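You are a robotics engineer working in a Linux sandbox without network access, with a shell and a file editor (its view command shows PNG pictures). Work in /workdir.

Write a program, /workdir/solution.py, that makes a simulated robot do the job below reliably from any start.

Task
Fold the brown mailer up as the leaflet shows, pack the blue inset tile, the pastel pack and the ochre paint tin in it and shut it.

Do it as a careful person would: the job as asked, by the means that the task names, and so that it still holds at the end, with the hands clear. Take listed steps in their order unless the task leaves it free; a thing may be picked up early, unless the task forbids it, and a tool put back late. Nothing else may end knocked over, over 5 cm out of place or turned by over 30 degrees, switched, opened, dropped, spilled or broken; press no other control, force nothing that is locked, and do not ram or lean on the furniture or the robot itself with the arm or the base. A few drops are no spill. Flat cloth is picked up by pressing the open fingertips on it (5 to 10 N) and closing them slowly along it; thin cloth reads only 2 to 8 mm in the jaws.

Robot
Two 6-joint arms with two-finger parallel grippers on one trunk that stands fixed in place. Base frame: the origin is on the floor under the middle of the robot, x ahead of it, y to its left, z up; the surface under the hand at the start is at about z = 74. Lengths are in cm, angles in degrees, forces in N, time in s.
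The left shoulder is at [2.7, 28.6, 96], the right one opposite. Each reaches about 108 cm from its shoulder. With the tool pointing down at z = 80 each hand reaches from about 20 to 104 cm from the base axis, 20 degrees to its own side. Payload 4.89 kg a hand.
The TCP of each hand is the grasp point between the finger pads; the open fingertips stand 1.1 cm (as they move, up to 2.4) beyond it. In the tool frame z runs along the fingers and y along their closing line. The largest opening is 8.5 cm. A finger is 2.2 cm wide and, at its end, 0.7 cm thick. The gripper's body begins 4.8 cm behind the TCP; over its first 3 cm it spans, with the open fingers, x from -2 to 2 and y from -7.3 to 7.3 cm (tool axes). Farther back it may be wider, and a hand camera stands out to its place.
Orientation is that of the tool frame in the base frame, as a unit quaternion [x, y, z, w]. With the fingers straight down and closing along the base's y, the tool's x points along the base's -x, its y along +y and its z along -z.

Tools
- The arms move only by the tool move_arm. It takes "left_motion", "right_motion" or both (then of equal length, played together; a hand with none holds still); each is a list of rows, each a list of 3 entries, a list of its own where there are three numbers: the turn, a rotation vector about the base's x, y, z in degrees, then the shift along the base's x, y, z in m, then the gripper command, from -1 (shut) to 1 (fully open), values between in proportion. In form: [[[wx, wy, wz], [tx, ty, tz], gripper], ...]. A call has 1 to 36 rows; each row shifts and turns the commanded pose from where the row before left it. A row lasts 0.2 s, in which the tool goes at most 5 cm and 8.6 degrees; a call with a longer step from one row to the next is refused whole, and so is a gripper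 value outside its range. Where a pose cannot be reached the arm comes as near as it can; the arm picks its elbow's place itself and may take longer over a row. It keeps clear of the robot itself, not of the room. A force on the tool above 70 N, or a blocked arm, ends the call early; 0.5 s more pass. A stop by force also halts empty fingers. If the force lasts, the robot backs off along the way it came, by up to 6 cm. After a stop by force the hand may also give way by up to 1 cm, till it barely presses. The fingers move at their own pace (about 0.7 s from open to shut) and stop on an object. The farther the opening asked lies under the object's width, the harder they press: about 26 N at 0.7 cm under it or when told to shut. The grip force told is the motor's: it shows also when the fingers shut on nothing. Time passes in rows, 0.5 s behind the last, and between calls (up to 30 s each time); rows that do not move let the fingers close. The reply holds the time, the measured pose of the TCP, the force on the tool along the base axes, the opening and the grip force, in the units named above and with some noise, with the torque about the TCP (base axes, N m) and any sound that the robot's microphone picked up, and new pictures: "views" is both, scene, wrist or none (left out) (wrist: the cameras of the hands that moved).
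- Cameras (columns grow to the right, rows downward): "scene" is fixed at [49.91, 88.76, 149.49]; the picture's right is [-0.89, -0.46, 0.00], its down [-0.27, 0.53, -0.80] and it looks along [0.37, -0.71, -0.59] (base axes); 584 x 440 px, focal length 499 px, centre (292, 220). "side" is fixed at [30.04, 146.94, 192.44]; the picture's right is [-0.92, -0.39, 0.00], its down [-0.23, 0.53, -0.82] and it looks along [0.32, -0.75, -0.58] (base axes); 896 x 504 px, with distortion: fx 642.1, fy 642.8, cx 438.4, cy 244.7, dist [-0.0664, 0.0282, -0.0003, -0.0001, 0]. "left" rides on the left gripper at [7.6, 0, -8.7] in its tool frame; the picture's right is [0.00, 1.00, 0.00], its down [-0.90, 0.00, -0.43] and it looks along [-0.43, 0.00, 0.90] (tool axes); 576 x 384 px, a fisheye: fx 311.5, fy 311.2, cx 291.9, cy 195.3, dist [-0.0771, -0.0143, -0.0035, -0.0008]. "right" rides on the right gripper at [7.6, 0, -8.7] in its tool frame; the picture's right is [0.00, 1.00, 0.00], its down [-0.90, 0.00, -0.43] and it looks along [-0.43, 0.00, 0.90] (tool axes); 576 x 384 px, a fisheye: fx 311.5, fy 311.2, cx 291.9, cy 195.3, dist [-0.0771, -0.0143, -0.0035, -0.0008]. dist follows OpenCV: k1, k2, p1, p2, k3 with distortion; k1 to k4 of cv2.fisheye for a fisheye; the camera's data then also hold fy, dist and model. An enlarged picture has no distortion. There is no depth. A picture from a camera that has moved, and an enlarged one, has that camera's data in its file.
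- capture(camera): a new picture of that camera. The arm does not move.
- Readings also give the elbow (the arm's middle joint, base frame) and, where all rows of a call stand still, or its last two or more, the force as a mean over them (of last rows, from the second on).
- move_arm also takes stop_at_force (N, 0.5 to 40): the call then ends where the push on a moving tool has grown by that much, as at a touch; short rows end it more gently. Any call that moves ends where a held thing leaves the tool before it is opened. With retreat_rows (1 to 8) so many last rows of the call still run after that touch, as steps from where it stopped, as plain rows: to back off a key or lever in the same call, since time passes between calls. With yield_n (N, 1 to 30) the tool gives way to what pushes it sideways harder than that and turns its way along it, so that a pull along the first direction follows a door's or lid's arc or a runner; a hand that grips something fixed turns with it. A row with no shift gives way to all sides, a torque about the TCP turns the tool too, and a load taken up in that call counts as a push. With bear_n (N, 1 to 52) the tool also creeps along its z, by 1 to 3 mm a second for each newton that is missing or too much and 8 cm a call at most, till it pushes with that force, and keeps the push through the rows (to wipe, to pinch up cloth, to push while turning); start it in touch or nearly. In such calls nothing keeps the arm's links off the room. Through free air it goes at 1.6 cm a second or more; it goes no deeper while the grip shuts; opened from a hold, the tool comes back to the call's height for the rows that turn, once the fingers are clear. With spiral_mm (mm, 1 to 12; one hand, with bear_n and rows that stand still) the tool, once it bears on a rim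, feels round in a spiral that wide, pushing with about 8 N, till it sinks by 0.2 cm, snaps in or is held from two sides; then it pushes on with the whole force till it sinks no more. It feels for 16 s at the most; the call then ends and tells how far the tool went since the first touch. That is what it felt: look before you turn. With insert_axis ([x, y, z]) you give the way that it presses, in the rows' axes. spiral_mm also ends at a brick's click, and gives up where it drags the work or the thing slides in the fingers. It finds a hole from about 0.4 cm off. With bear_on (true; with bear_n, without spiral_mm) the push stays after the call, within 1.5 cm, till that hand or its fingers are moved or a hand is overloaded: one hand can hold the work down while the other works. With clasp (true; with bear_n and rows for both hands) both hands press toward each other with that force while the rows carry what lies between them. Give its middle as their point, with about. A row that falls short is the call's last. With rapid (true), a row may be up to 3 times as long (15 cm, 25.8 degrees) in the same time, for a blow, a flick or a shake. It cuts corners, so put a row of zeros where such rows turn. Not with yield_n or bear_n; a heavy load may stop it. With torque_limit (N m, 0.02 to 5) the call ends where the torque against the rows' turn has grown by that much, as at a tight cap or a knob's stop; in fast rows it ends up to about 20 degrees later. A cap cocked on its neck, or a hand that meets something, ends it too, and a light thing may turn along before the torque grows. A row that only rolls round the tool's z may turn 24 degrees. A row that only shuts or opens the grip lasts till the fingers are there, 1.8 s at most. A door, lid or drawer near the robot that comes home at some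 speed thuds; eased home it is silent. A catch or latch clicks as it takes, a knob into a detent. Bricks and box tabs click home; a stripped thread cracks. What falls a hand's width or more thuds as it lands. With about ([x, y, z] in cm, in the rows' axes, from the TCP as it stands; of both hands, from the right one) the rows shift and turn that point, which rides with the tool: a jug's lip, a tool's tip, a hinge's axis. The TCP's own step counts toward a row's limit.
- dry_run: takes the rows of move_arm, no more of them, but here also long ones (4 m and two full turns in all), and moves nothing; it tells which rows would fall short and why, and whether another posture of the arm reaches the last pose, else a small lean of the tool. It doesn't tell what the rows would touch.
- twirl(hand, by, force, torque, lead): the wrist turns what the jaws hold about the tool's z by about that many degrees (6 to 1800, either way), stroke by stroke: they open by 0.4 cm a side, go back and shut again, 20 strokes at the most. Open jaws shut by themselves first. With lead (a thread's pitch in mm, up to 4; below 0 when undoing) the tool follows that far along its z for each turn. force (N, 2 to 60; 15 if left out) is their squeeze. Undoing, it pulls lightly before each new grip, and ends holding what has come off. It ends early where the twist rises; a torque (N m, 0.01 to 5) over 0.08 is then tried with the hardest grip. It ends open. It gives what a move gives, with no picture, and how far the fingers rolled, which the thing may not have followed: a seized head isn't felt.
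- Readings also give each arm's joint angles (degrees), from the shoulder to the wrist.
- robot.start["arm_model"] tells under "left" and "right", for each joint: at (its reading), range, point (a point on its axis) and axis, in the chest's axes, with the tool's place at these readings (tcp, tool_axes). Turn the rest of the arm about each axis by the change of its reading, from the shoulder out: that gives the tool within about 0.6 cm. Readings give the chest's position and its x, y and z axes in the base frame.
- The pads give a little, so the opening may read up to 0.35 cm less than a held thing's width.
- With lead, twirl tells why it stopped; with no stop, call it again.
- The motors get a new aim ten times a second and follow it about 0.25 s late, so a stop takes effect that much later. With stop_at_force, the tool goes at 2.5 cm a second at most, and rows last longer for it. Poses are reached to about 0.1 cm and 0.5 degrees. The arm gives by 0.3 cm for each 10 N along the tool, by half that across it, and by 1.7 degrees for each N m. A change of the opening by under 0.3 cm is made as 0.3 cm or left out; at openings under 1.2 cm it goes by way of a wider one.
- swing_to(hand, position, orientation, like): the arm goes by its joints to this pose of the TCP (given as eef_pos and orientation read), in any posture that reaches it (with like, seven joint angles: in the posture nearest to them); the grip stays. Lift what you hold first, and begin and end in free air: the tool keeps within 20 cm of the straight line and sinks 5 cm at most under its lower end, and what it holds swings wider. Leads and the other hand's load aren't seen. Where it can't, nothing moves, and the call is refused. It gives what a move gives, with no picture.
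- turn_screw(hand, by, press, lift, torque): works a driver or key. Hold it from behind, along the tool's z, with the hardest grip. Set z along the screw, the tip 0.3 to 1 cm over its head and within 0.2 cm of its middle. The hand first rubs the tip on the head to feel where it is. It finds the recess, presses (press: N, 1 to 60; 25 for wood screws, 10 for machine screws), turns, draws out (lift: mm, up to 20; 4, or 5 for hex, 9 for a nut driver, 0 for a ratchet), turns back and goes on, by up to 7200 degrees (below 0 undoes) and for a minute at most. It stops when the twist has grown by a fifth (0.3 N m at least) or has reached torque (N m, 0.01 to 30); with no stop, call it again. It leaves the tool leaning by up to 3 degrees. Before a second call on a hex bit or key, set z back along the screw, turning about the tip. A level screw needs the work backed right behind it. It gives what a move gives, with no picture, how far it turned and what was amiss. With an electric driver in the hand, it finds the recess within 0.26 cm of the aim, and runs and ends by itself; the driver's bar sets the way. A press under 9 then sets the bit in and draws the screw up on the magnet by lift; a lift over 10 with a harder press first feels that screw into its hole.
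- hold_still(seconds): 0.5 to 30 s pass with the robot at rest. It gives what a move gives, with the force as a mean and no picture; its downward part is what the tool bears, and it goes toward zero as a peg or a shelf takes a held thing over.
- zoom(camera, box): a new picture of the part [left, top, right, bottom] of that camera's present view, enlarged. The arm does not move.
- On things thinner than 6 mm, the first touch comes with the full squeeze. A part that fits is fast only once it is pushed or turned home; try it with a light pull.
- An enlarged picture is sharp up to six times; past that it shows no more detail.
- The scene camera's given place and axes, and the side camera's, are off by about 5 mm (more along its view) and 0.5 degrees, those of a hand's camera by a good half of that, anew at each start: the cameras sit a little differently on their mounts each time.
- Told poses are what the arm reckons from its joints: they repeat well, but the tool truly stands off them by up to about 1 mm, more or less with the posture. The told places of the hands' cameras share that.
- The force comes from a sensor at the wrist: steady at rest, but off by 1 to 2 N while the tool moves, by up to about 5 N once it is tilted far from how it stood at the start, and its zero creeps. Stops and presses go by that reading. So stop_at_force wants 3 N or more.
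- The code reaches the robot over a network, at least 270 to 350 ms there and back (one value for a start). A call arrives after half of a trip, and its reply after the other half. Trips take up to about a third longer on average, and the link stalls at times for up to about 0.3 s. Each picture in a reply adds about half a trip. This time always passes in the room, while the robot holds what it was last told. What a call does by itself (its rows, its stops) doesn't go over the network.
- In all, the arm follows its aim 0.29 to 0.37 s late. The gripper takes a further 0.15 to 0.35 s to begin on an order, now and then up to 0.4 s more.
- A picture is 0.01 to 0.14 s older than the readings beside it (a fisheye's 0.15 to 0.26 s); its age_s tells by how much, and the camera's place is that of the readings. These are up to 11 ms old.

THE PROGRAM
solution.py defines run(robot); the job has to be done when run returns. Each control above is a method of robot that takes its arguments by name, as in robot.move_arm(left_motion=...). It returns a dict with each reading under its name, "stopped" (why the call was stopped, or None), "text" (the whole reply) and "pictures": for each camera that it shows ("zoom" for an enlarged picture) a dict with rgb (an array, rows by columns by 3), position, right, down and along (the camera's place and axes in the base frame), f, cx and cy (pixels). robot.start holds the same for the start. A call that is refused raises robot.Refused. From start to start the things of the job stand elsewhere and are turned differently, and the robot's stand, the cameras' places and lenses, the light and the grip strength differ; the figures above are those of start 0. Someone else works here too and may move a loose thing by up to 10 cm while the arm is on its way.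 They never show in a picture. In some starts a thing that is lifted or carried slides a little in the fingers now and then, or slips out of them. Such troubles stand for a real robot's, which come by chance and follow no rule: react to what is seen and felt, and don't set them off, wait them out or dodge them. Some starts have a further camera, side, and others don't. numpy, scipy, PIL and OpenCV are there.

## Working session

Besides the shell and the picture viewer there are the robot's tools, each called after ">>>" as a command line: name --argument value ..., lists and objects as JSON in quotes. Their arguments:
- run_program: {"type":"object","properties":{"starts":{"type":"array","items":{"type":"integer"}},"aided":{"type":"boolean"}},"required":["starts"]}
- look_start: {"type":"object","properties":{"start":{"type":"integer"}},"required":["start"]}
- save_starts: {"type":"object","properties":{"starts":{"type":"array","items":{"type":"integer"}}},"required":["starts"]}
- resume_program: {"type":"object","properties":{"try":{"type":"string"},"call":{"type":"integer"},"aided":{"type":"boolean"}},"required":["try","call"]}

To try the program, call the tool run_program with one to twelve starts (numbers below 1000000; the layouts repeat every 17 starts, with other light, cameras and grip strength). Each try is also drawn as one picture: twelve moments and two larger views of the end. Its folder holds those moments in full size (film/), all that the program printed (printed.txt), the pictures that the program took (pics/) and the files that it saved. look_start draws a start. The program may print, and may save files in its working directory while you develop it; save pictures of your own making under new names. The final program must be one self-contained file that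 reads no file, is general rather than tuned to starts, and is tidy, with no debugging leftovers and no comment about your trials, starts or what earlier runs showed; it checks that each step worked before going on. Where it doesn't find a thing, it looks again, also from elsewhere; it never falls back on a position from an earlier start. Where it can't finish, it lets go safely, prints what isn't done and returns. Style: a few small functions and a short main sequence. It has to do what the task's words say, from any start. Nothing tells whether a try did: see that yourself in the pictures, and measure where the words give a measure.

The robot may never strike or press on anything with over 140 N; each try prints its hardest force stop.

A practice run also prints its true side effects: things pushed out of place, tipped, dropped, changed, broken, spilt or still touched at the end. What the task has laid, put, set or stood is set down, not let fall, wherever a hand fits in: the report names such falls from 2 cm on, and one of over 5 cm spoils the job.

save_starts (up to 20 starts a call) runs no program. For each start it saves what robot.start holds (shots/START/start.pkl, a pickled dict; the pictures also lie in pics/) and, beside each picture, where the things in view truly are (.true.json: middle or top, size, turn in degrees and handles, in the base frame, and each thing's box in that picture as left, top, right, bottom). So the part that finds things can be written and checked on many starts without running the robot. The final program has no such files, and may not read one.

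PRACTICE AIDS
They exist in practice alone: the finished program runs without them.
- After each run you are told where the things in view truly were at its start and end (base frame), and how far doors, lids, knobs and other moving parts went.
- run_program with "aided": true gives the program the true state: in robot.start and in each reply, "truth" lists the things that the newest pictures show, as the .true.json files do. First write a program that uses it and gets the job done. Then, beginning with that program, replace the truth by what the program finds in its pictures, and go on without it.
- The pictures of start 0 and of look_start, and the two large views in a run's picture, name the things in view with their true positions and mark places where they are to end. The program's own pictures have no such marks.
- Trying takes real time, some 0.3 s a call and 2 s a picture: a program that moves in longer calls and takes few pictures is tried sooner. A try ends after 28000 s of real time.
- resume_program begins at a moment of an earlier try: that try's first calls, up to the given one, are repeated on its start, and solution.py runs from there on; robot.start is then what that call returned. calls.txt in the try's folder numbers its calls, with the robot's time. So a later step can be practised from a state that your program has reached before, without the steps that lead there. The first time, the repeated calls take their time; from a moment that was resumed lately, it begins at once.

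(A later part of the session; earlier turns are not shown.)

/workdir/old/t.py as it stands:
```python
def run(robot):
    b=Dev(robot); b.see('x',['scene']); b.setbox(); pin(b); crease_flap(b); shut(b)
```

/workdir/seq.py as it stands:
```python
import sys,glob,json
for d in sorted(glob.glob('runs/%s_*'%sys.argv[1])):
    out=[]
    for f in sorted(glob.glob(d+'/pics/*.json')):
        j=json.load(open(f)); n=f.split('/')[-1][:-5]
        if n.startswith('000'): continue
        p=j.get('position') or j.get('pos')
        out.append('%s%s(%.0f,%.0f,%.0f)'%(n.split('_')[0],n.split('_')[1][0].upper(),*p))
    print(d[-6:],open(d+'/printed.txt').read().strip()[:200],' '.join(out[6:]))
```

```bash
cd /workdir && cat p3.py && cat q.py r.py t.py && python3 seq.py 070 | head -80
```

```text
# ---------------------------------------------------------------- folding the tray

END_HINGE, SIDE_HINGE, WING_HINGE, RIM = 6.4, 10.3, 9.1, 6.6
CORE = 0.15
UPRIGHT = slant(LEFT)


def pushing(cell, point, push, axes):
    """The aim with the shut fingertips behind the card at this point, to push it that way."""
    x, y, z = axes.T @ push
    depth = CORE + 1.1 * abs(x) + max(0.65 * abs(y), 1.25 * abs(y) - 0.6 * z)
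    return cell.at(*(point - depth * push), axes)


def rest(cell, side):
    return cell.at(-3, side * 29, 16, UPRIGHT)


def press_floor(cell, u, v, axes, depth):
    """Hold the blank down with the left fingertips."""
    touching = 2 * CORE + tip_drop(axes)
    cell.move(LEFT, [cell.at(u, v, touching + 0.5, axes)])
    cell.move(LEFT, [cell.at(u, v, touching - depth, axes)], step=0.4)
    require(cell.force(LEFT)[2] > 5, "the blank is not held down")


def set_crease(cell, side, seconds, way_back):
    """Hold the card bent until its crease has set, and back off; return how hard it pushed."""
    cell.wait(seconds)
    loaded = cell.force(side)
    cell.move(side, way_back, step=2)
    cell.wait(1)
    return np.linalg.norm(loaded - cell.force(side))


def drag(cell, goal):
    """Slide the blank toward the goal under both hands' fingertips; it follows about half way."""
    def over_flaps(z):
        return {side: [cell.at(0, side * 19.5, z, turn(Z, -cell.box[2]) @ UPRIGHT)] for side in HANDS}

    spots = [[0, side * 19.5, 0] for side in HANDS]
    strokes = to_base(goal, spots) - to_base(cell.box, spots)
    strokes *= min(1.7, 10 / np.linalg.norm(strokes, axis=1).max())
    cell.move_both(over_flaps(4))
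    if cell.move_both(over_flaps(0.7), step=0.5, stop_at_force=10):
        cell.move_both({side: [cell.aims[side]] * 3 for side in HANDS}, bear_n=7)
        cell.move_both({side: [cell.shifted(side, by)] for side, by in zip(HANDS, strokes)}, step=1.5, bear_n=7)
    cell.move_both({side: [cell.shifted(side, 6 * Z)] for side in HANDS})


def lifting(cell, hinge, v, radius, overlap, angles):
    """Aims that raise what lies before a hinge on the side of the right fingers."""
    axes = slant(RIGHT, 33)
    offset = [hinge, v, CORE] + overlap * axes[:, 2] + 1.1 * axes[:, 0]
    return [cell.at(*(offset + turn(Y, a) @ [-radius, 0, -CORE]), axes) for a in angles]


def raise_lid_part(cell):
    """Bend the blank at the back wall's foot and press its floor down, so that the lid lifts."""
    below = slant(RIGHT, 33)
    cell.move_both({LEFT: [cell.at(10, 3, 6, UPRIGHT)], RIGHT: [cell.at(-16, -4, z, below) for z in (6, -2.5)]})
    press_floor(cell, 10, 3, UPRIGHT, 0.75)
    way = lifting(cell, END_HINGE, -4, 19.1, 2, span(-3.5, 52, 5))
    cell.move(RIGHT, way, step=2)
    felt = set_crease(cell, RIGHT, 3, way[:3:-1])
    cell.move(RIGHT, [cell.at(-17, -8, 6, below), cell.at(-10, -24, 16, UPRIGHT)], step=3)
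    require(felt > 0.4, "the blank was not lifted")

    def on_floor(angle):
        axes = slant(LEFT, np.interp(angle, [5, 30], [70, 45]))
        return cell.at(END_HINGE - 11.3 * cos(angle), -4, 11.3 * sin(angle) + 2 * CORE + tip_drop(axes), axes)

    cell.move(LEFT, [cell.at(10, 3, 10, UPRIGHT), cell.at(2, -1, 13, slant(LEFT, 30)), on_floor(42)])
    cell.move(LEFT, [on_floor(angle) for angle in span(42, 3)], step=1.5)
    press_floor(cell, -4.9, -4, slant(LEFT, 70), 1.0)


def fold_back_wall(cell):
    """Bend the back wall far over the floor; it springs back to upright."""
    def behind(angle):
        radius = np.interp(angle, [100, 128, 140], [14.5, 8.5, 7.3])
        v = np.interp(angle, [100, 125, 140], [-12.3, -9.3, -6.5])
        point = [END_HINGE, v, CORE] + turn(Y, -angle) @ [radius, 0, -1.3 - 1.3 * max(0, cos(angle))]
        return cell.at(*point, slant(RIGHT, 0, np.interp(angle, [128, 146], [58, 30]), 90))

    axes = slant(RIGHT, 0, 58, 90)
    cell.move(RIGHT, [cell.at(14, -22, 12, axes), cell.at(21, -19, 4, axes), *map(behind, span(20, 140, 6))], step=2)
    cell.move(RIGHT, [behind(angle) for angle in span(140, 158, 4)], step=1)
    felt = set_crease(cell, RIGHT, 8, [behind(angle) for angle in span(158, 78, 6)])
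    cell.move(RIGHT, [cell.at(15, -22, 13, axes)], step=2)
    require(felt > 2, "the back wall was not folded")


def fold_front_wall(cell):
    holding, below = slant(LEFT, 14, 20), slant(RIGHT, 33)
    cell.move_both({LEFT: [cell.at(-5, -4, 4, slant(LEFT, 65)), cell.at(2.2, 2.5, 4, holding)],
                    RIGHT: [cell.at(-4, -26, 14, UPRIGHT), cell.at(-16, -18, 8, below)]})
    press_floor(cell, 2.2, 2.5, holding, 1.0)
    cell.move(RIGHT, [cell.at(-16, -4.5, z, below) for z in (2, -2.5)])
    over = lifting(cell, -END_HINGE, -4.5, 4.6, 0, span(50, 142))
    cell.move(RIGHT, lifting(cell, -END_HINGE, -4.5, 6.3, 2, span(-10, 48)) + over, step=1)
    require(set_crease(cell, RIGHT, 5, over[:0:-1]) > 2, "the front wall was not folded")


def fold_ear(cell, side, end):
    """Bend an ear of the back wall (end 1) or of the front wall (end -1) inward; True if it was felt."""
    up = turn(Y, 4 if end > 0 else -10) @ Z
    pivot, way = [end * END_HINGE, side * 10, CORE] + 2.2 * up, []
    for angle in span(-54 if end > 0 else -25, 155, 11):
        along = turn(up, end * side * angle) @ (side * Y)
        axes = slant(side, 5, 35) if end < 0 else \
            slant(side, np.interp(angle, [0, 70], [0, 17]), np.interp(angle, [50, 120], [52, 40]))
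        way.append(pushing(cell, pivot + 4.2 * along, end * side * np.cross(up, along), axes))
    outside = slant(side, 5, 45)
    cell.move(side, [cell.at(0, side * 22, 8, outside), cell.at(0.5 + end * 12, side * 21, 7, outside)])
    if end > 0:
        cell.move(side, [cell.at(12.5, side * 13.5, 3.5, slant(side, 0, 52))])
    cell.move(side, way[:1])
    cell.move(side, way, step=1.5)
    felt = set_crease(cell, side, 5, way[:-9:-1])
    cell.move(side, way[-9:-11:-1] + [cell.at(0, side * 22, 8, outside)], step=2)
    return felt > 0.3


def fold_ears(cell, side):
    for end in (1, -1):
        require(any(fold_ear(cell, side, end) for _ in range(2)), f"a {HANDS[side]} ear was not folded")


def turn_wing(cell, side, far, settled):
    """Grip the lid's wing, set the back wall upright by it, and bend it so far that it keeps the settled angle."""
    def at_wing(angle, gap=0.0, radius=2.0, back=0.0):
        swing = turn(Z, side * angle)
        point = [END_HINGE + back, side * WING_HINGE, 13.3] + side * radius * swing[:, 1]
        return cell.at(*point, swing @ slant(side, 0, 65, -90), gap)

    cell.move(side, [rest(cell, side), at_wing(0, 6.5, 11, 1), at_wing(0, 6.5, 2.6, 1)])
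    require(0.1 < cell.pinch(side) < 0.6, f"the {HANDS[side]} wing is not in the grip")
    cell.move(side, [at_wing(angle) for angle in span(0, far, 5)], step=1.5)
    cell.wait(4)
    cell.move(side, [at_wing(angle) for angle in span(far, settled, 5)], step=2)
    cell.move(side, [at_wing(settled, 3)])
    cell.move(side, [at_wing(settled, 3, 9), at_wing(0, 3, 11)], step=2)


def hold_front_wall(cell):
    """Hand the mailer over from the left fingertips to the right hand's grip."""
    axes = slant(RIGHT, 0, 0, -90)
    cell.move(RIGHT, [cell.at(*point, axes, 6) for point in
                      [(-7, -12, 13), (-7, -5.5, 10), (-7, -5.5, 3.3), (-END_HINGE, -5.5, 3.3)]])
    cell.grip(RIGHT, 0)
    cell.move(RIGHT, [cell.shifted(RIGHT, -0.15 * Z)])
    require(0.1 < cell.width(RIGHT) < 0.6, "the front wall is not standing")
    cell.move(LEFT, [cell.at(1, 3, 9, slant(LEFT, 14, 20)), cell.at(0, 18, 11, slant(LEFT, 5, 30))])


def hold_side_wall(cell, side, u=0.0, forward=0.0):
    axes = slant(side, forward)
    cell.move(side, [cell.at(*point, axes, 3.8) for point in
                     [(u - 1, side * 13, 12), (u, side * 9.95, 8), (u, side * 9.95, 3.3)]])
    require(0.6 < cell.pinch(side) < 1.3, f"the {HANDS[side]} wall is not a double wall")


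def let_go(cell, side):
    cell.grip(side, 3)
    cell.move(side, [cell.shifted(side, -9 * cell.aims[side].axes[:, 2]), rest(cell, side)])


def at_side(cell, side, inward, z, lean, gap=0.0):
    """The aim with the inner finger's tip this far inward of the side wall's foot."""
    axes = slant(side, 0, lean)
    return cell.at(*([0, side * (SIDE_HINGE - inward), z] + side * axes[:, 1] * gap / 2), axes, gap)


def lift_flap(cell, side):
    """Tip the mailer to get a finger under the side flap, and bring that up; True if it has left the table."""
    def carrying(angle):
        along = np.array([-cos(angle), sin(angle)])
        point = 13.2 * along + 1.8 * np.array([sin(42), -cos(42)]) if angle < 48 else 11.4 * along
        return at_side(cell, side, *(point + [-1.3 * cos(42), CORE - 1.3 * sin(42)]), 42)

    level, foot = cell.aims[-side], to_base(cell.box, [0, -side * SIDE_HINGE, 0])
    tip = turn(turn(Z, cell.box[2]) @ X, side * 11)
    tipped = Aim(foot + tip @ (level.tcp - foot), tip @ level.axes, 0)
    cell.move(side, [rest(cell, side)])
    cell.move_both({-side: [tipped], side: [at_side(cell, side, -17, 8, 42), at_side(cell, side, -16.5, 1.6, 42)]},
                   step=3, twist=3)
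    cell.move(side, [at_side(cell, side, -11.9, 1.6, 42)], step=2)
    cell.move(-side, [level], twist=3)
    cell.move(side, [carrying(angle) for angle in span(19, 70)], step=1.5)
    where_it_lay = to_base(cell.box, [[[u, side * 20, 0] for u in span(-4, 4, 0.3)]])
    return shows(cell.corrected(cell.view(side)), BROWN, where_it_lay).mean() < 0.5


def raise_side(cell, side):
    """Push the lifted side flap over the ears, and open the fingers astride it."""
    def over(angle, lean, gap):
        return at_side(cell, side, 5.1 * sin(angle) - 0.4 * cos(angle), 6.45 + 5.1 * cos(angle) + 0.3 * sin(angle),
                       lean, gap)

    cell.move(side, [over(angle, np.interp(angle, [10, 50], [42, 35]), 0) for angle in span(10, 50)], step=1)
    cell.move(side, [over(50, 35, gap) for gap in np.linspace(0, 7, 13)])
    cell.move(side, [over(angle, np.interp(angle, [50, 90], [35, 28]), 7) for angle in span(50, 90)], step=1)


def roll_side(cell, side):
    """Squeeze the inner wall down over the ears, and press it until its tabs click."""
    def squeezing(angle):
        radius, lean = np.interp(angle, [0, 30, 72, 90], [4.5, 5.2, 5.4, 4.7]), np.interp(angle, [0, 40], [28, 0])
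        inward = 0.7 + radius * cos(angle) + CORE * sin(angle)
        gap = (inward + np.interp(angle, [0, 40, 90], [1, 0.35, 0.15])) / cos(lean)
        return at_side(cell, side, inward, 6.35 - radius * sin(angle) + CORE * cos(angle), lean, gap)

    clicks = cell.clicks
    for start, end in ((0, 40), (40, 70), (70, 80), (80, 90)):
        cell.move(side, [squeezing(angle) for angle in span(start, end, 4)], step=0.7)
    require(cell.pinch(side) < 1.3, f"the {HANDS[side]} inner wall did not go down")
    cell.grip(side, 3.4)
    cell.move(side, [cell.shifted(side, 8 * Z)])
    cell.grip(side, 0)
    cell.move(side, [cell.at(0, side * 9.8, z, UPRIGHT) for z in (9, 7.3)])
    cell.move(side, [cell.at(0, side * 9.8, 5.7, UPRIGHT)], step=0.2)
    cell.wait(1)
    cell.move(side, [cell.at(0, side * 9.8, 9, UPRIGHT)])
    require(cell.clicks > clicks, f"the {HANDS[side]} wall's tabs did not click")


def fold_side(cell, side):
    """Bend the wing back out of the side flap's way, and roll that flap into a double wall."""
    for _ in range(4):
        turn_wing(cell, side, -30, -12)
        if lift_flap(cell, side):
            raise_side(cell, side)
            roll_side(cell, side)
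            return
        cell.grip(-side, 2)
        require(cell.pinch(-side) > 0.1, "the mailer has slipped out of the hand")
    raise Unfinished(f"the {HANDS[side]} flap could not be lifted")


# ---------------------------------------------------------------- shutting

LID_HINGE = np.array([END_HINGE, 0, RIM - CORE])


def squeeze_wing(cell, side):
    """Squeeze the bent wing toward the lid between the fingers; True if it went all the way."""
    def at_wing(angle):
        swing = turn(Z, -side * np.interp(angle, [55, 90, 130], [35, 25, 0]))
        axes, across = swing @ slant(side, 0, 70, -90), swing[:, 0]
        along = turn(Z, side * angle) @ (side * Y)
        push = side * np.cross(Z, along)
        gap = (4 * sin(angle) + np.interp(angle, [55, 90, 130], [1.3, 0.9, 0.35])) / across[0]
        depth = CORE + 1.1 * abs(axes[:, 0] @ push) + 0.9 * max(0, -across @ push)
        return cell.at(*([END_HINGE, side * WING_HINGE, 12] + 4 * along - depth * push + across * gap / 2), axes, gap)

    outside = cell.at(6, side * 19, 12, slant(side, 0, 65, -90), 4)
    cell.move(side, [outside, at_wing(35)])
    cell.move(side, [at_wing(angle) for angle in span(35, 90, 5)], step=1)
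    cell.move(side, [at_wing(angle) for angle in span(90, 157, 4)], step=1)
    cell.wait(7)
    squeezed = cell.width(side) < cell.aims[side].gap + 0.6
    cell.move(side, [at_wing(angle) for angle in span(157, 75, 6)] + [outside], step=2)
    return squeezed


def fold_wing(cell, side):
    turn_wing(cell, side, 100, 56)
    require(any(squeeze_wing(cell, side) for _ in range(3)), f"the {HANDS[side]} wing was not folded")
    cell.move(side, [rest(cell, side)])


def pinning(cell, height):
    """The left fingers lying on the left wall's rim, out of the lid's way."""
    axes = turn(Z, 15) @ slant(LEFT, 0, 78, 90)
    return cell.at(*([0, SIDE_HINGE, RIM + height] + 1.1 * axes[:, 0]), axes)


def pin_rim(cell):
    cell.move(LEFT, [cell.at(-2, 18, 11, slant(LEFT, 15, 70, 90)), pinning(cell, 2), pinning(cell, 0.4)])
    cell.move(LEFT, [pinning(cell, -0.9)], step=0.4)
    cell.move(LEFT, [cell.shifted(LEFT, -0.15 * Y)])
    require(cell.force(LEFT)[2] > 8, "the mailer is not held down")


def flap_point(lid, flap, v, radius):
    return LID_HINGE + v * Y + turn(Y, -lid) @ (12.4 * Z + turn(Y, -flap) @ (radius * Z))


def crease_flap(cell):
    """Grip the tuck flap and bend it inward, leaning the lid back meanwhile."""
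    def at_flap(angle, gap=0.0, radius=2.2):
        lid = np.interp(angle, [68, 116], [0, -32])
        axes = turn(Y, -lid - angle) @ slant(RIGHT, 0, 28, -90)
        return cell.at(*flap_point(lid, angle, 1, radius), axes, gap)

    cell.move(RIGHT, [cell.at(-4, -22, 28, UPRIGHT), at_flap(0, 6, 9), at_flap(0, 6, 2.9)])
    require(0.1 < cell.pinch(RIGHT) < 0.6, "the tuck flap is not in the grip")
    cell.move(RIGHT, [at_flap(angle) for angle in span(0, 116, 5)], step=2)
    cell.wait(7)
    cell.move(RIGHT, [at_flap(angle) for angle in span(116, 68, 5)], step=2)
    cell.move(RIGHT, [at_flap(68, 3)])
    cell.move(RIGHT, [at_flap(68, 3, 9)], step=2)


def lower_lid(cell):
    """Bend the lid down until its wings are inside; it springs back half way."""
    def on_lid(angle):
        return pushing(cell, LID_HINGE + turn(Y, -angle) @ [0, 2, 10.7], turn(Y, -angle) @ -X, slant(RIGHT, -4))

    cell.move(RIGHT, [cell.at(0, 0, 28, slant(RIGHT, 30, 0, -45)), cell.at(10.5, 2, 23, UPRIGHT), on_lid(-14)])
    free = cell.move(RIGHT, [on_lid(angle) for angle in span(-14, 76, 5)], step=1.5, stop_at_force=12)
    require(free, "the lid's wings do not go in")
    cell.wait(1)
    cell.move(RIGHT, [on_lid(angle) for angle in span(76, 35)], step=2)


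def tuck_flap(cell):
    """With one fingertip on the lid, steer the flap in behind the front wall by the other, and press the lid down."""
    def astride(lid, forward, gap):
        on_lid = LID_HINGE + turn(Y, -lid) @ [CORE, 4.5, 9.1]
        return cell.at(*(on_lid - turn(Y, -forward) @ X * gap / 2), slant(RIGHT, forward, 0, -90), gap)

    stages = [(34, -15, 5.6), (48, -5, 5.1), (52, 26, 2.8), (70, 38, 3.1), (73, 22, 6)]
    cell.move(RIGHT, [cell.at(0, 4.5, 24, slant(RIGHT, 0, 0, -90), 5.6), astride(*stages[0])], step=2)
    for start, end in zip(stages, stages[1:]):
        cell.move(RIGHT, [astride(*stage) for stage in np.linspace(start, end, 9)], step=1)
    cell.move(RIGHT, [astride(lid, 28, 6) for lid in span(76, 94, 2)], stop_at_force=14)
    cell.wait(6)
    cell.move(RIGHT, [cell.shifted(RIGHT, 3 * Z)], step=0.5)
    cell.move(RIGHT, [cell.shifted(RIGHT, 12 * Z), rest(cell, RIGHT)])


def is_shut(cell):
    """Take the left hand off the rim, and look across the lid for card that stands above it."""
    cell.move(LEFT, [pinning(cell, 3), cell.at(-2, 17, 10, turn(Z, 10) @ slant(LEFT, 0, 70, 90))])
    cell.wait(3)
    view = cell.corrected(cell.view(LEFT))
    on_lid, over_lid = (to_base(cell.box, [[[u, v, z] for u in span(-5, 5, 0.3)]])
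                        for v, z in ((-6, RIM), (-SIDE_HINGE, RIM + 0.8)))
    return shows(view, BROWN, on_lid).mean() > 0.8 and shows(view, BROWN, over_lid).mean() < 0.15
def run(robot):
    spy=Spy(robot); cell=Cell(spy); D.shots=False
    for c in ('scene','left','right'): spy.capture(camera=c)
    log('box',f1(true_box(),2),*[f"{n}={D.T[n]['now']:.0f}" for n in('B','LID','TF','F','wL','wR') if n in D.T],'FL',f1(cell.force(LEFT),0),'FR',f1(cell.force(RIGHT),0),'w',f1(cell.width(RIGHT),2))
    print(open('log.txt').read())
    cell.box=true_box(); shot(cell,'z',size=20)

def shot(cell,tag,cam='scene',at=(0,0,5),size=12):
    c=cell.robot.capture(camera=cam)['pictures'][cam]
    d=to_base(cell.box,at)-c['position']; z=d@c['along']; q=np.array([d@c['right'],d@c['down']])/z*c['f']+[c['cx'],c['cy']]
    H,W=c['rgb'].shape[:2]; a=min(size*c['f']/np.linalg.norm(d),W/2-1); e=a*H/W; x=np.clip(q[0],a,W-a); y=np.clip(q[1],e,H-e)
    Image.fromarray(cell.robot.zoom(camera=cam,box=[int(x-a),int(y-e),int(x+a),int(y+e)])['pictures']['zoom']['rgb']).save(f's{D.n:02d}{tag}.png'); D.n+=1
def tipat(cell,side):
    m=cell.measured(side,0); return to_local(true_box(),m.tcp+m.axes[:,2]*tip_length(cell.width(side)))
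def state(cell,tag,names=('LID','wL','wR','TF','B')):
    cell.robot.capture(camera='scene')
    log(tag,*[f"{n}={D.T[n]['now']:.0f}" for n in names if n in D.T],'err'+f1([*to_local(cell.box,true_box())[:2],true_box()[2]-cell.box[2]]),*[f'{HANDS[s][0]} F{f1(cell.force(s))} tip{f1(tipat(cell,s),2)} w{cell.width(s):.2f}' for s in HANDS])
def resumed(robot):
    spy=Spy(robot); cell=Cell(spy)
    a,b=cell.aims[LEFT].tcp,cell.aims[RIGHT].tcp
    h=np.degrees(np.arctan2(*(a-b)[[1,0]]))-90
    cell.box=np.array([*((a+b)/2+turn(Z,h)@[3,0,0])[:2],h])
    for s in HANDS: cell.aims[s]=rest(cell,s)._replace(gap=cell.aims[s].gap)
    return cell
_call=Cell.call
def call(s,plans,options):
    r=_call(s,plans,options)
    if D.trace:
        for c in ('scene','left'): s.robot.capture(camera=c)
        tb=true_box()
        log('  c',D.calls,''.join('LR'[k<0] for k in plans),'err',f1([*to_local(s.box,tb)[:2],tb[2]-s.box[2]]),*[f"{n}={D.T[n]['now']:.0f}" for n in('B','LID','TF','F') if n in D.T],'FL',f1(s.force(LEFT),0),'FR',f1(s.force(RIGHT),0),'w',f1(s.width(RIGHT),2))
    return r
Cell.call=call; D.trace=False; D.shots=False
ERR=[-1.7,0,0]
def run(robot):
    cell=resumed(robot); log('box',f1(cell.box,2))
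    pin_rim(cell); crease_flap(cell); lower_lid(cell); D.trace=True; cell.box=cell.box+ERR; tuck_flap(cell); cell.box=cell.box-ERR; D.trace=False; log(is_shut(cell)); pin_rim(cell); D.trace=True; tuck_flap(cell); D.trace=False; log(is_shut(cell))
    print(open('log.txt').read())
t82601  013R(59,-27,92) 015R(62,-27,85) 028R(59,-36,95) 030R(60,-35,87) 043L(70,26,96) 046L(71,26,88) 066L(66,22,112) 067R(66,-22,112) 076L(66,22,113) 077R(66,-22,112) 086L(66,22,112) 087R(66,-22,112) 096L(66,22,112) 097R(66,-22,112) 175L(59,17,100) 191L(60,18,92) 230R(61,-27,92) 253R(69,-37,92) 255R(72,-37,85) 268R(59,-6,107) 271L(72,32,96) 273L(72,32,88) 286L(59,-3,107) 290R(58,-44,95) 292R(60,-43,87) 304R(59,-6,107) 377L(64,20,95)
t82602  013R(81,-29,92) 015R(84,-28,85) 028R(59,-39,95) 030R(60,-38,87) 051L(66,22,112) 052R(66,-22,112) 061L(66,22,112) 062R(66,-22,113) 071L(66,22,113) 072R(66,-22,113) 081L(66,22,112) 082R(65,-22,112) 161L(58,17,100) 177L(59,18,92) 216R(59,-27,92) 240R(70,-45,92) 242R(73,-45,85) 255R(58,-6,107) 259L(68,28,96) 261L(68,28,88) 274L(58,-2,106) 276L(56,-2,106) 278L(54,-2,106) 281R(63,-53,95) 283R(64,-52,87) 294R(58,-6,107) 297R(61,-45,95) 299R(62,-44,87) 312R(58,-6,107) 383L(63,21,95)
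t82603  013R(63,-37,92) 015R(65,-33,85) 028R(57,-32,95) 030R(58,-31,87) 044L(76,31,96) 046L(76,31,88) 066L(66,22,112) 067R(66,-22,112) 076L(66,22,112) 077R(66,-22,113) 158L(59,17,100) 174L(60,18,92) 213R(60,-27,92) 236R(66,-37,92) 238R(69,-37,85) 251R(59,-6,107) 254L(75,42,96) 256L(75,41,88) 269L(59,-3,107) 273R(57,-45,95) 275R(59,-44,87) 287R(59,-7,107) 360L(64,20,95)
t82604  013R(77,-30,92) 015R(79,-29,85) 028R(60,-29,95) 030R(61,-29,87) 050L(66,22,112) 051R(66,-22,112) 060L(66,22,112) 061R(66,-22,112) 143L(58,17,100) 159L(59,18,92) 198R(59,-27,92) 221R(71,-36,92) 223R(74,-35,84) 236R(59,-6,106) 239L(73,32,96) 242L(73,32,88) 255L(58,-3,107) 258R(60,-39,95) 260R(61,-39,87) 273R(59,-6,107) 345L(64,20,95)
t82605 Stopped, because the mailer is not held down. Not done: shut the mailer. 013L(57,22,96) 015L(58,22,88) 035L(66,22,112) 036R(66,-22,113) 045L(66,22,112) 046R(66,-22,112) 055L(66,22,112) 056R(66,-22,113) 138L(59,17,100) 155L(60,18,92) 194R(60,-27,92) 218R(69,-34,92) 220R(72,-33,85) 233R(60,-6,107) 236L(65,40,96) 238L(65,39,88) 251L(60,-2,107) 255R(64,-33,95) 257R(66,-33,87) 270R(60,-6,107)
t82606  013R(74,-38,92) 015R(77,-37,85) 028R(56,-34,95) 030R(58,-34,87) 041L(66,22,113) 042R(66,-22,113) 051L(66,22,112) 052R(66,-22,112) 061L(66,22,112) 062R(66,-22,112) 071L(66,22,112) 072R(66,-22,112) 152L(59,17,100) 168L(60,18,92) 208R(60,-27,92) 231R(71,-46,92) 233R(74,-45,85) 246R(59,-6,107) 249L(68,39,96) 251L(69,39,88) 264L(59,-2,106) 267R(58,-43,95) 270R(59,-43,87) 280R(59,-6,107) 289R(59,-6,107) 292R(56,-30,95) 294R(58,-29,87) 307R(59,-6,107) 379L(64,20,95)
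t82607  013R(64,-30,95) 015R(65,-30,87) 035L(66,22,112) 036R(66,-22,113) 045L(66,22,112) 046R(66,-22,112) 055L(66,22,112) 056R(66,-22,113) 065L(66,22,112) 066R(66,-22,112) 075L(66,22,112) 076R(66,-22,112) 156L(59,17,100) 172L(61,19,92) 211R(60,-27,92) 234R(64,-41,92) 236R(67,-40,84) 249R(59,-6,106) 252L(64,41,96) 254L(64,40,88) 267L(59,-2,106) 270R(58,-43,95) 272R(60,-43,87) 285R(59,-6,107) 358L(65,20,95)
t82608  013R(72,-28,92) 015R(74,-27,85) 028R(59,-28,95) 030R(60,-29,87) 043L(82,31,96) 046L(82,31,88) 065L(66,22,112) 066R(66,-22,113) 075L(66,22,112) 076R(66,-22,113) 155L(59,17,100) 171L(60,18,92) 211R(60,-27,92) 235R(71,-37,92) 237R(74,-36,85) 250R(59,-6,107) 254L(81,40,96) 256L(81,40,88) 269L(59,-2,107) 272R(59,-35,95) 274R(60,-36,87) 287R(59,-6,107) 359L(64,20,95)
t82609  013R(81,-23,92) 015R(84,-23,85) 028R(64,-29,95) 030R(65,-30,87) 050L(66,22,112) 051R(66,-22,113) 060L(66,22,112) 061R(66,-22,113) 070L(66,22,112) 071R(66,-22,112) 151L(59,17,100) 167L(60,18,92) 206R(61,-27,92) 229R(71,-46,92) 231R(74,-45,85) 244R(59,-7,106) 247L(73,30,96) 249L(73,30,88) 262L(59,-2,106) 265R(65,-40,95) 267R(66,-41,87) 280R(59,-6,107) 352L(64,20,95)
t82610  013R(79,-33,92) 015R(82,-33,85) 028R(64,-37,95) 030R(65,-37,87) 050L(66,22,112) 051R(66,-22,113) 060L(66,22,112) 061R(66,-22,112) 070L(66,22,113) 071R(66,-22,112) 080L(66,22,112) 081R(66,-22,112) 090L(66,22,112) 091R(66,-22,112) 169L(59,17,100) 185L(60,19,92) 224R(60,-27,92) 247R(71,-48,92) 249R(74,-48,84) 262R(59,-6,106) 265L(69,28,96) 267L(69,28,88) 280L(59,-2,106) 283R(63,-43,95) 285R(64,-42,87) 287R(59,-44,87) 300R(59,-6,107) 372L(65,20,95)
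t82611  013R(70,-38,92) 015R(72,-34,85) 035L(66,22,112) 036R(66,-22,113) 045L(66,22,112) 046R(66,-22,113) 055L(66,22,112) 056R(66,-22,113) 059R(64,-40,94) 061R(65,-39,87) 081L(66,22,112) 082R(66,-22,112) 091L(66,22,113) 092R(66,-22,113) 100L(66,22,113) 101R(66,-22,113) 178L(59,17,100) 194L(60,19,92) 232R(60,-27,92) 256R(71,-50,92) 258R(74,-49,85) 260R(77,-58,85) 273R(59,-6,107) 277L(77,26,96) 279L(77,26,88) 292L(60,-2,107) 295R(63,-43,95) 297R(64,-42,87) 310R(60,-6,106) 382L(65,20,95)
t82612  013R(59,-32,95) 015R(61,-32,87) 028L(57,33,96) 030L(57,33,88) 050L(66,22,112) 051R(66,-22,113) 060L(66,22,112) 061R(66,-22,113) 143L(58,17,100) 159L(60,18,92) 199R(60,-27,92) 223R(65,-35,92) 225R(68,-35,85) 239R(59,-6,107) 242L(60,39,96) 244L(61,38,88) 257L(59,-3,106) 260R(59,-38,95) 262R(60,-38,87) 264R(59,-43,87) 266R(59,-46,87) 279R(59,-7,107) 351L(64,20,95)
```

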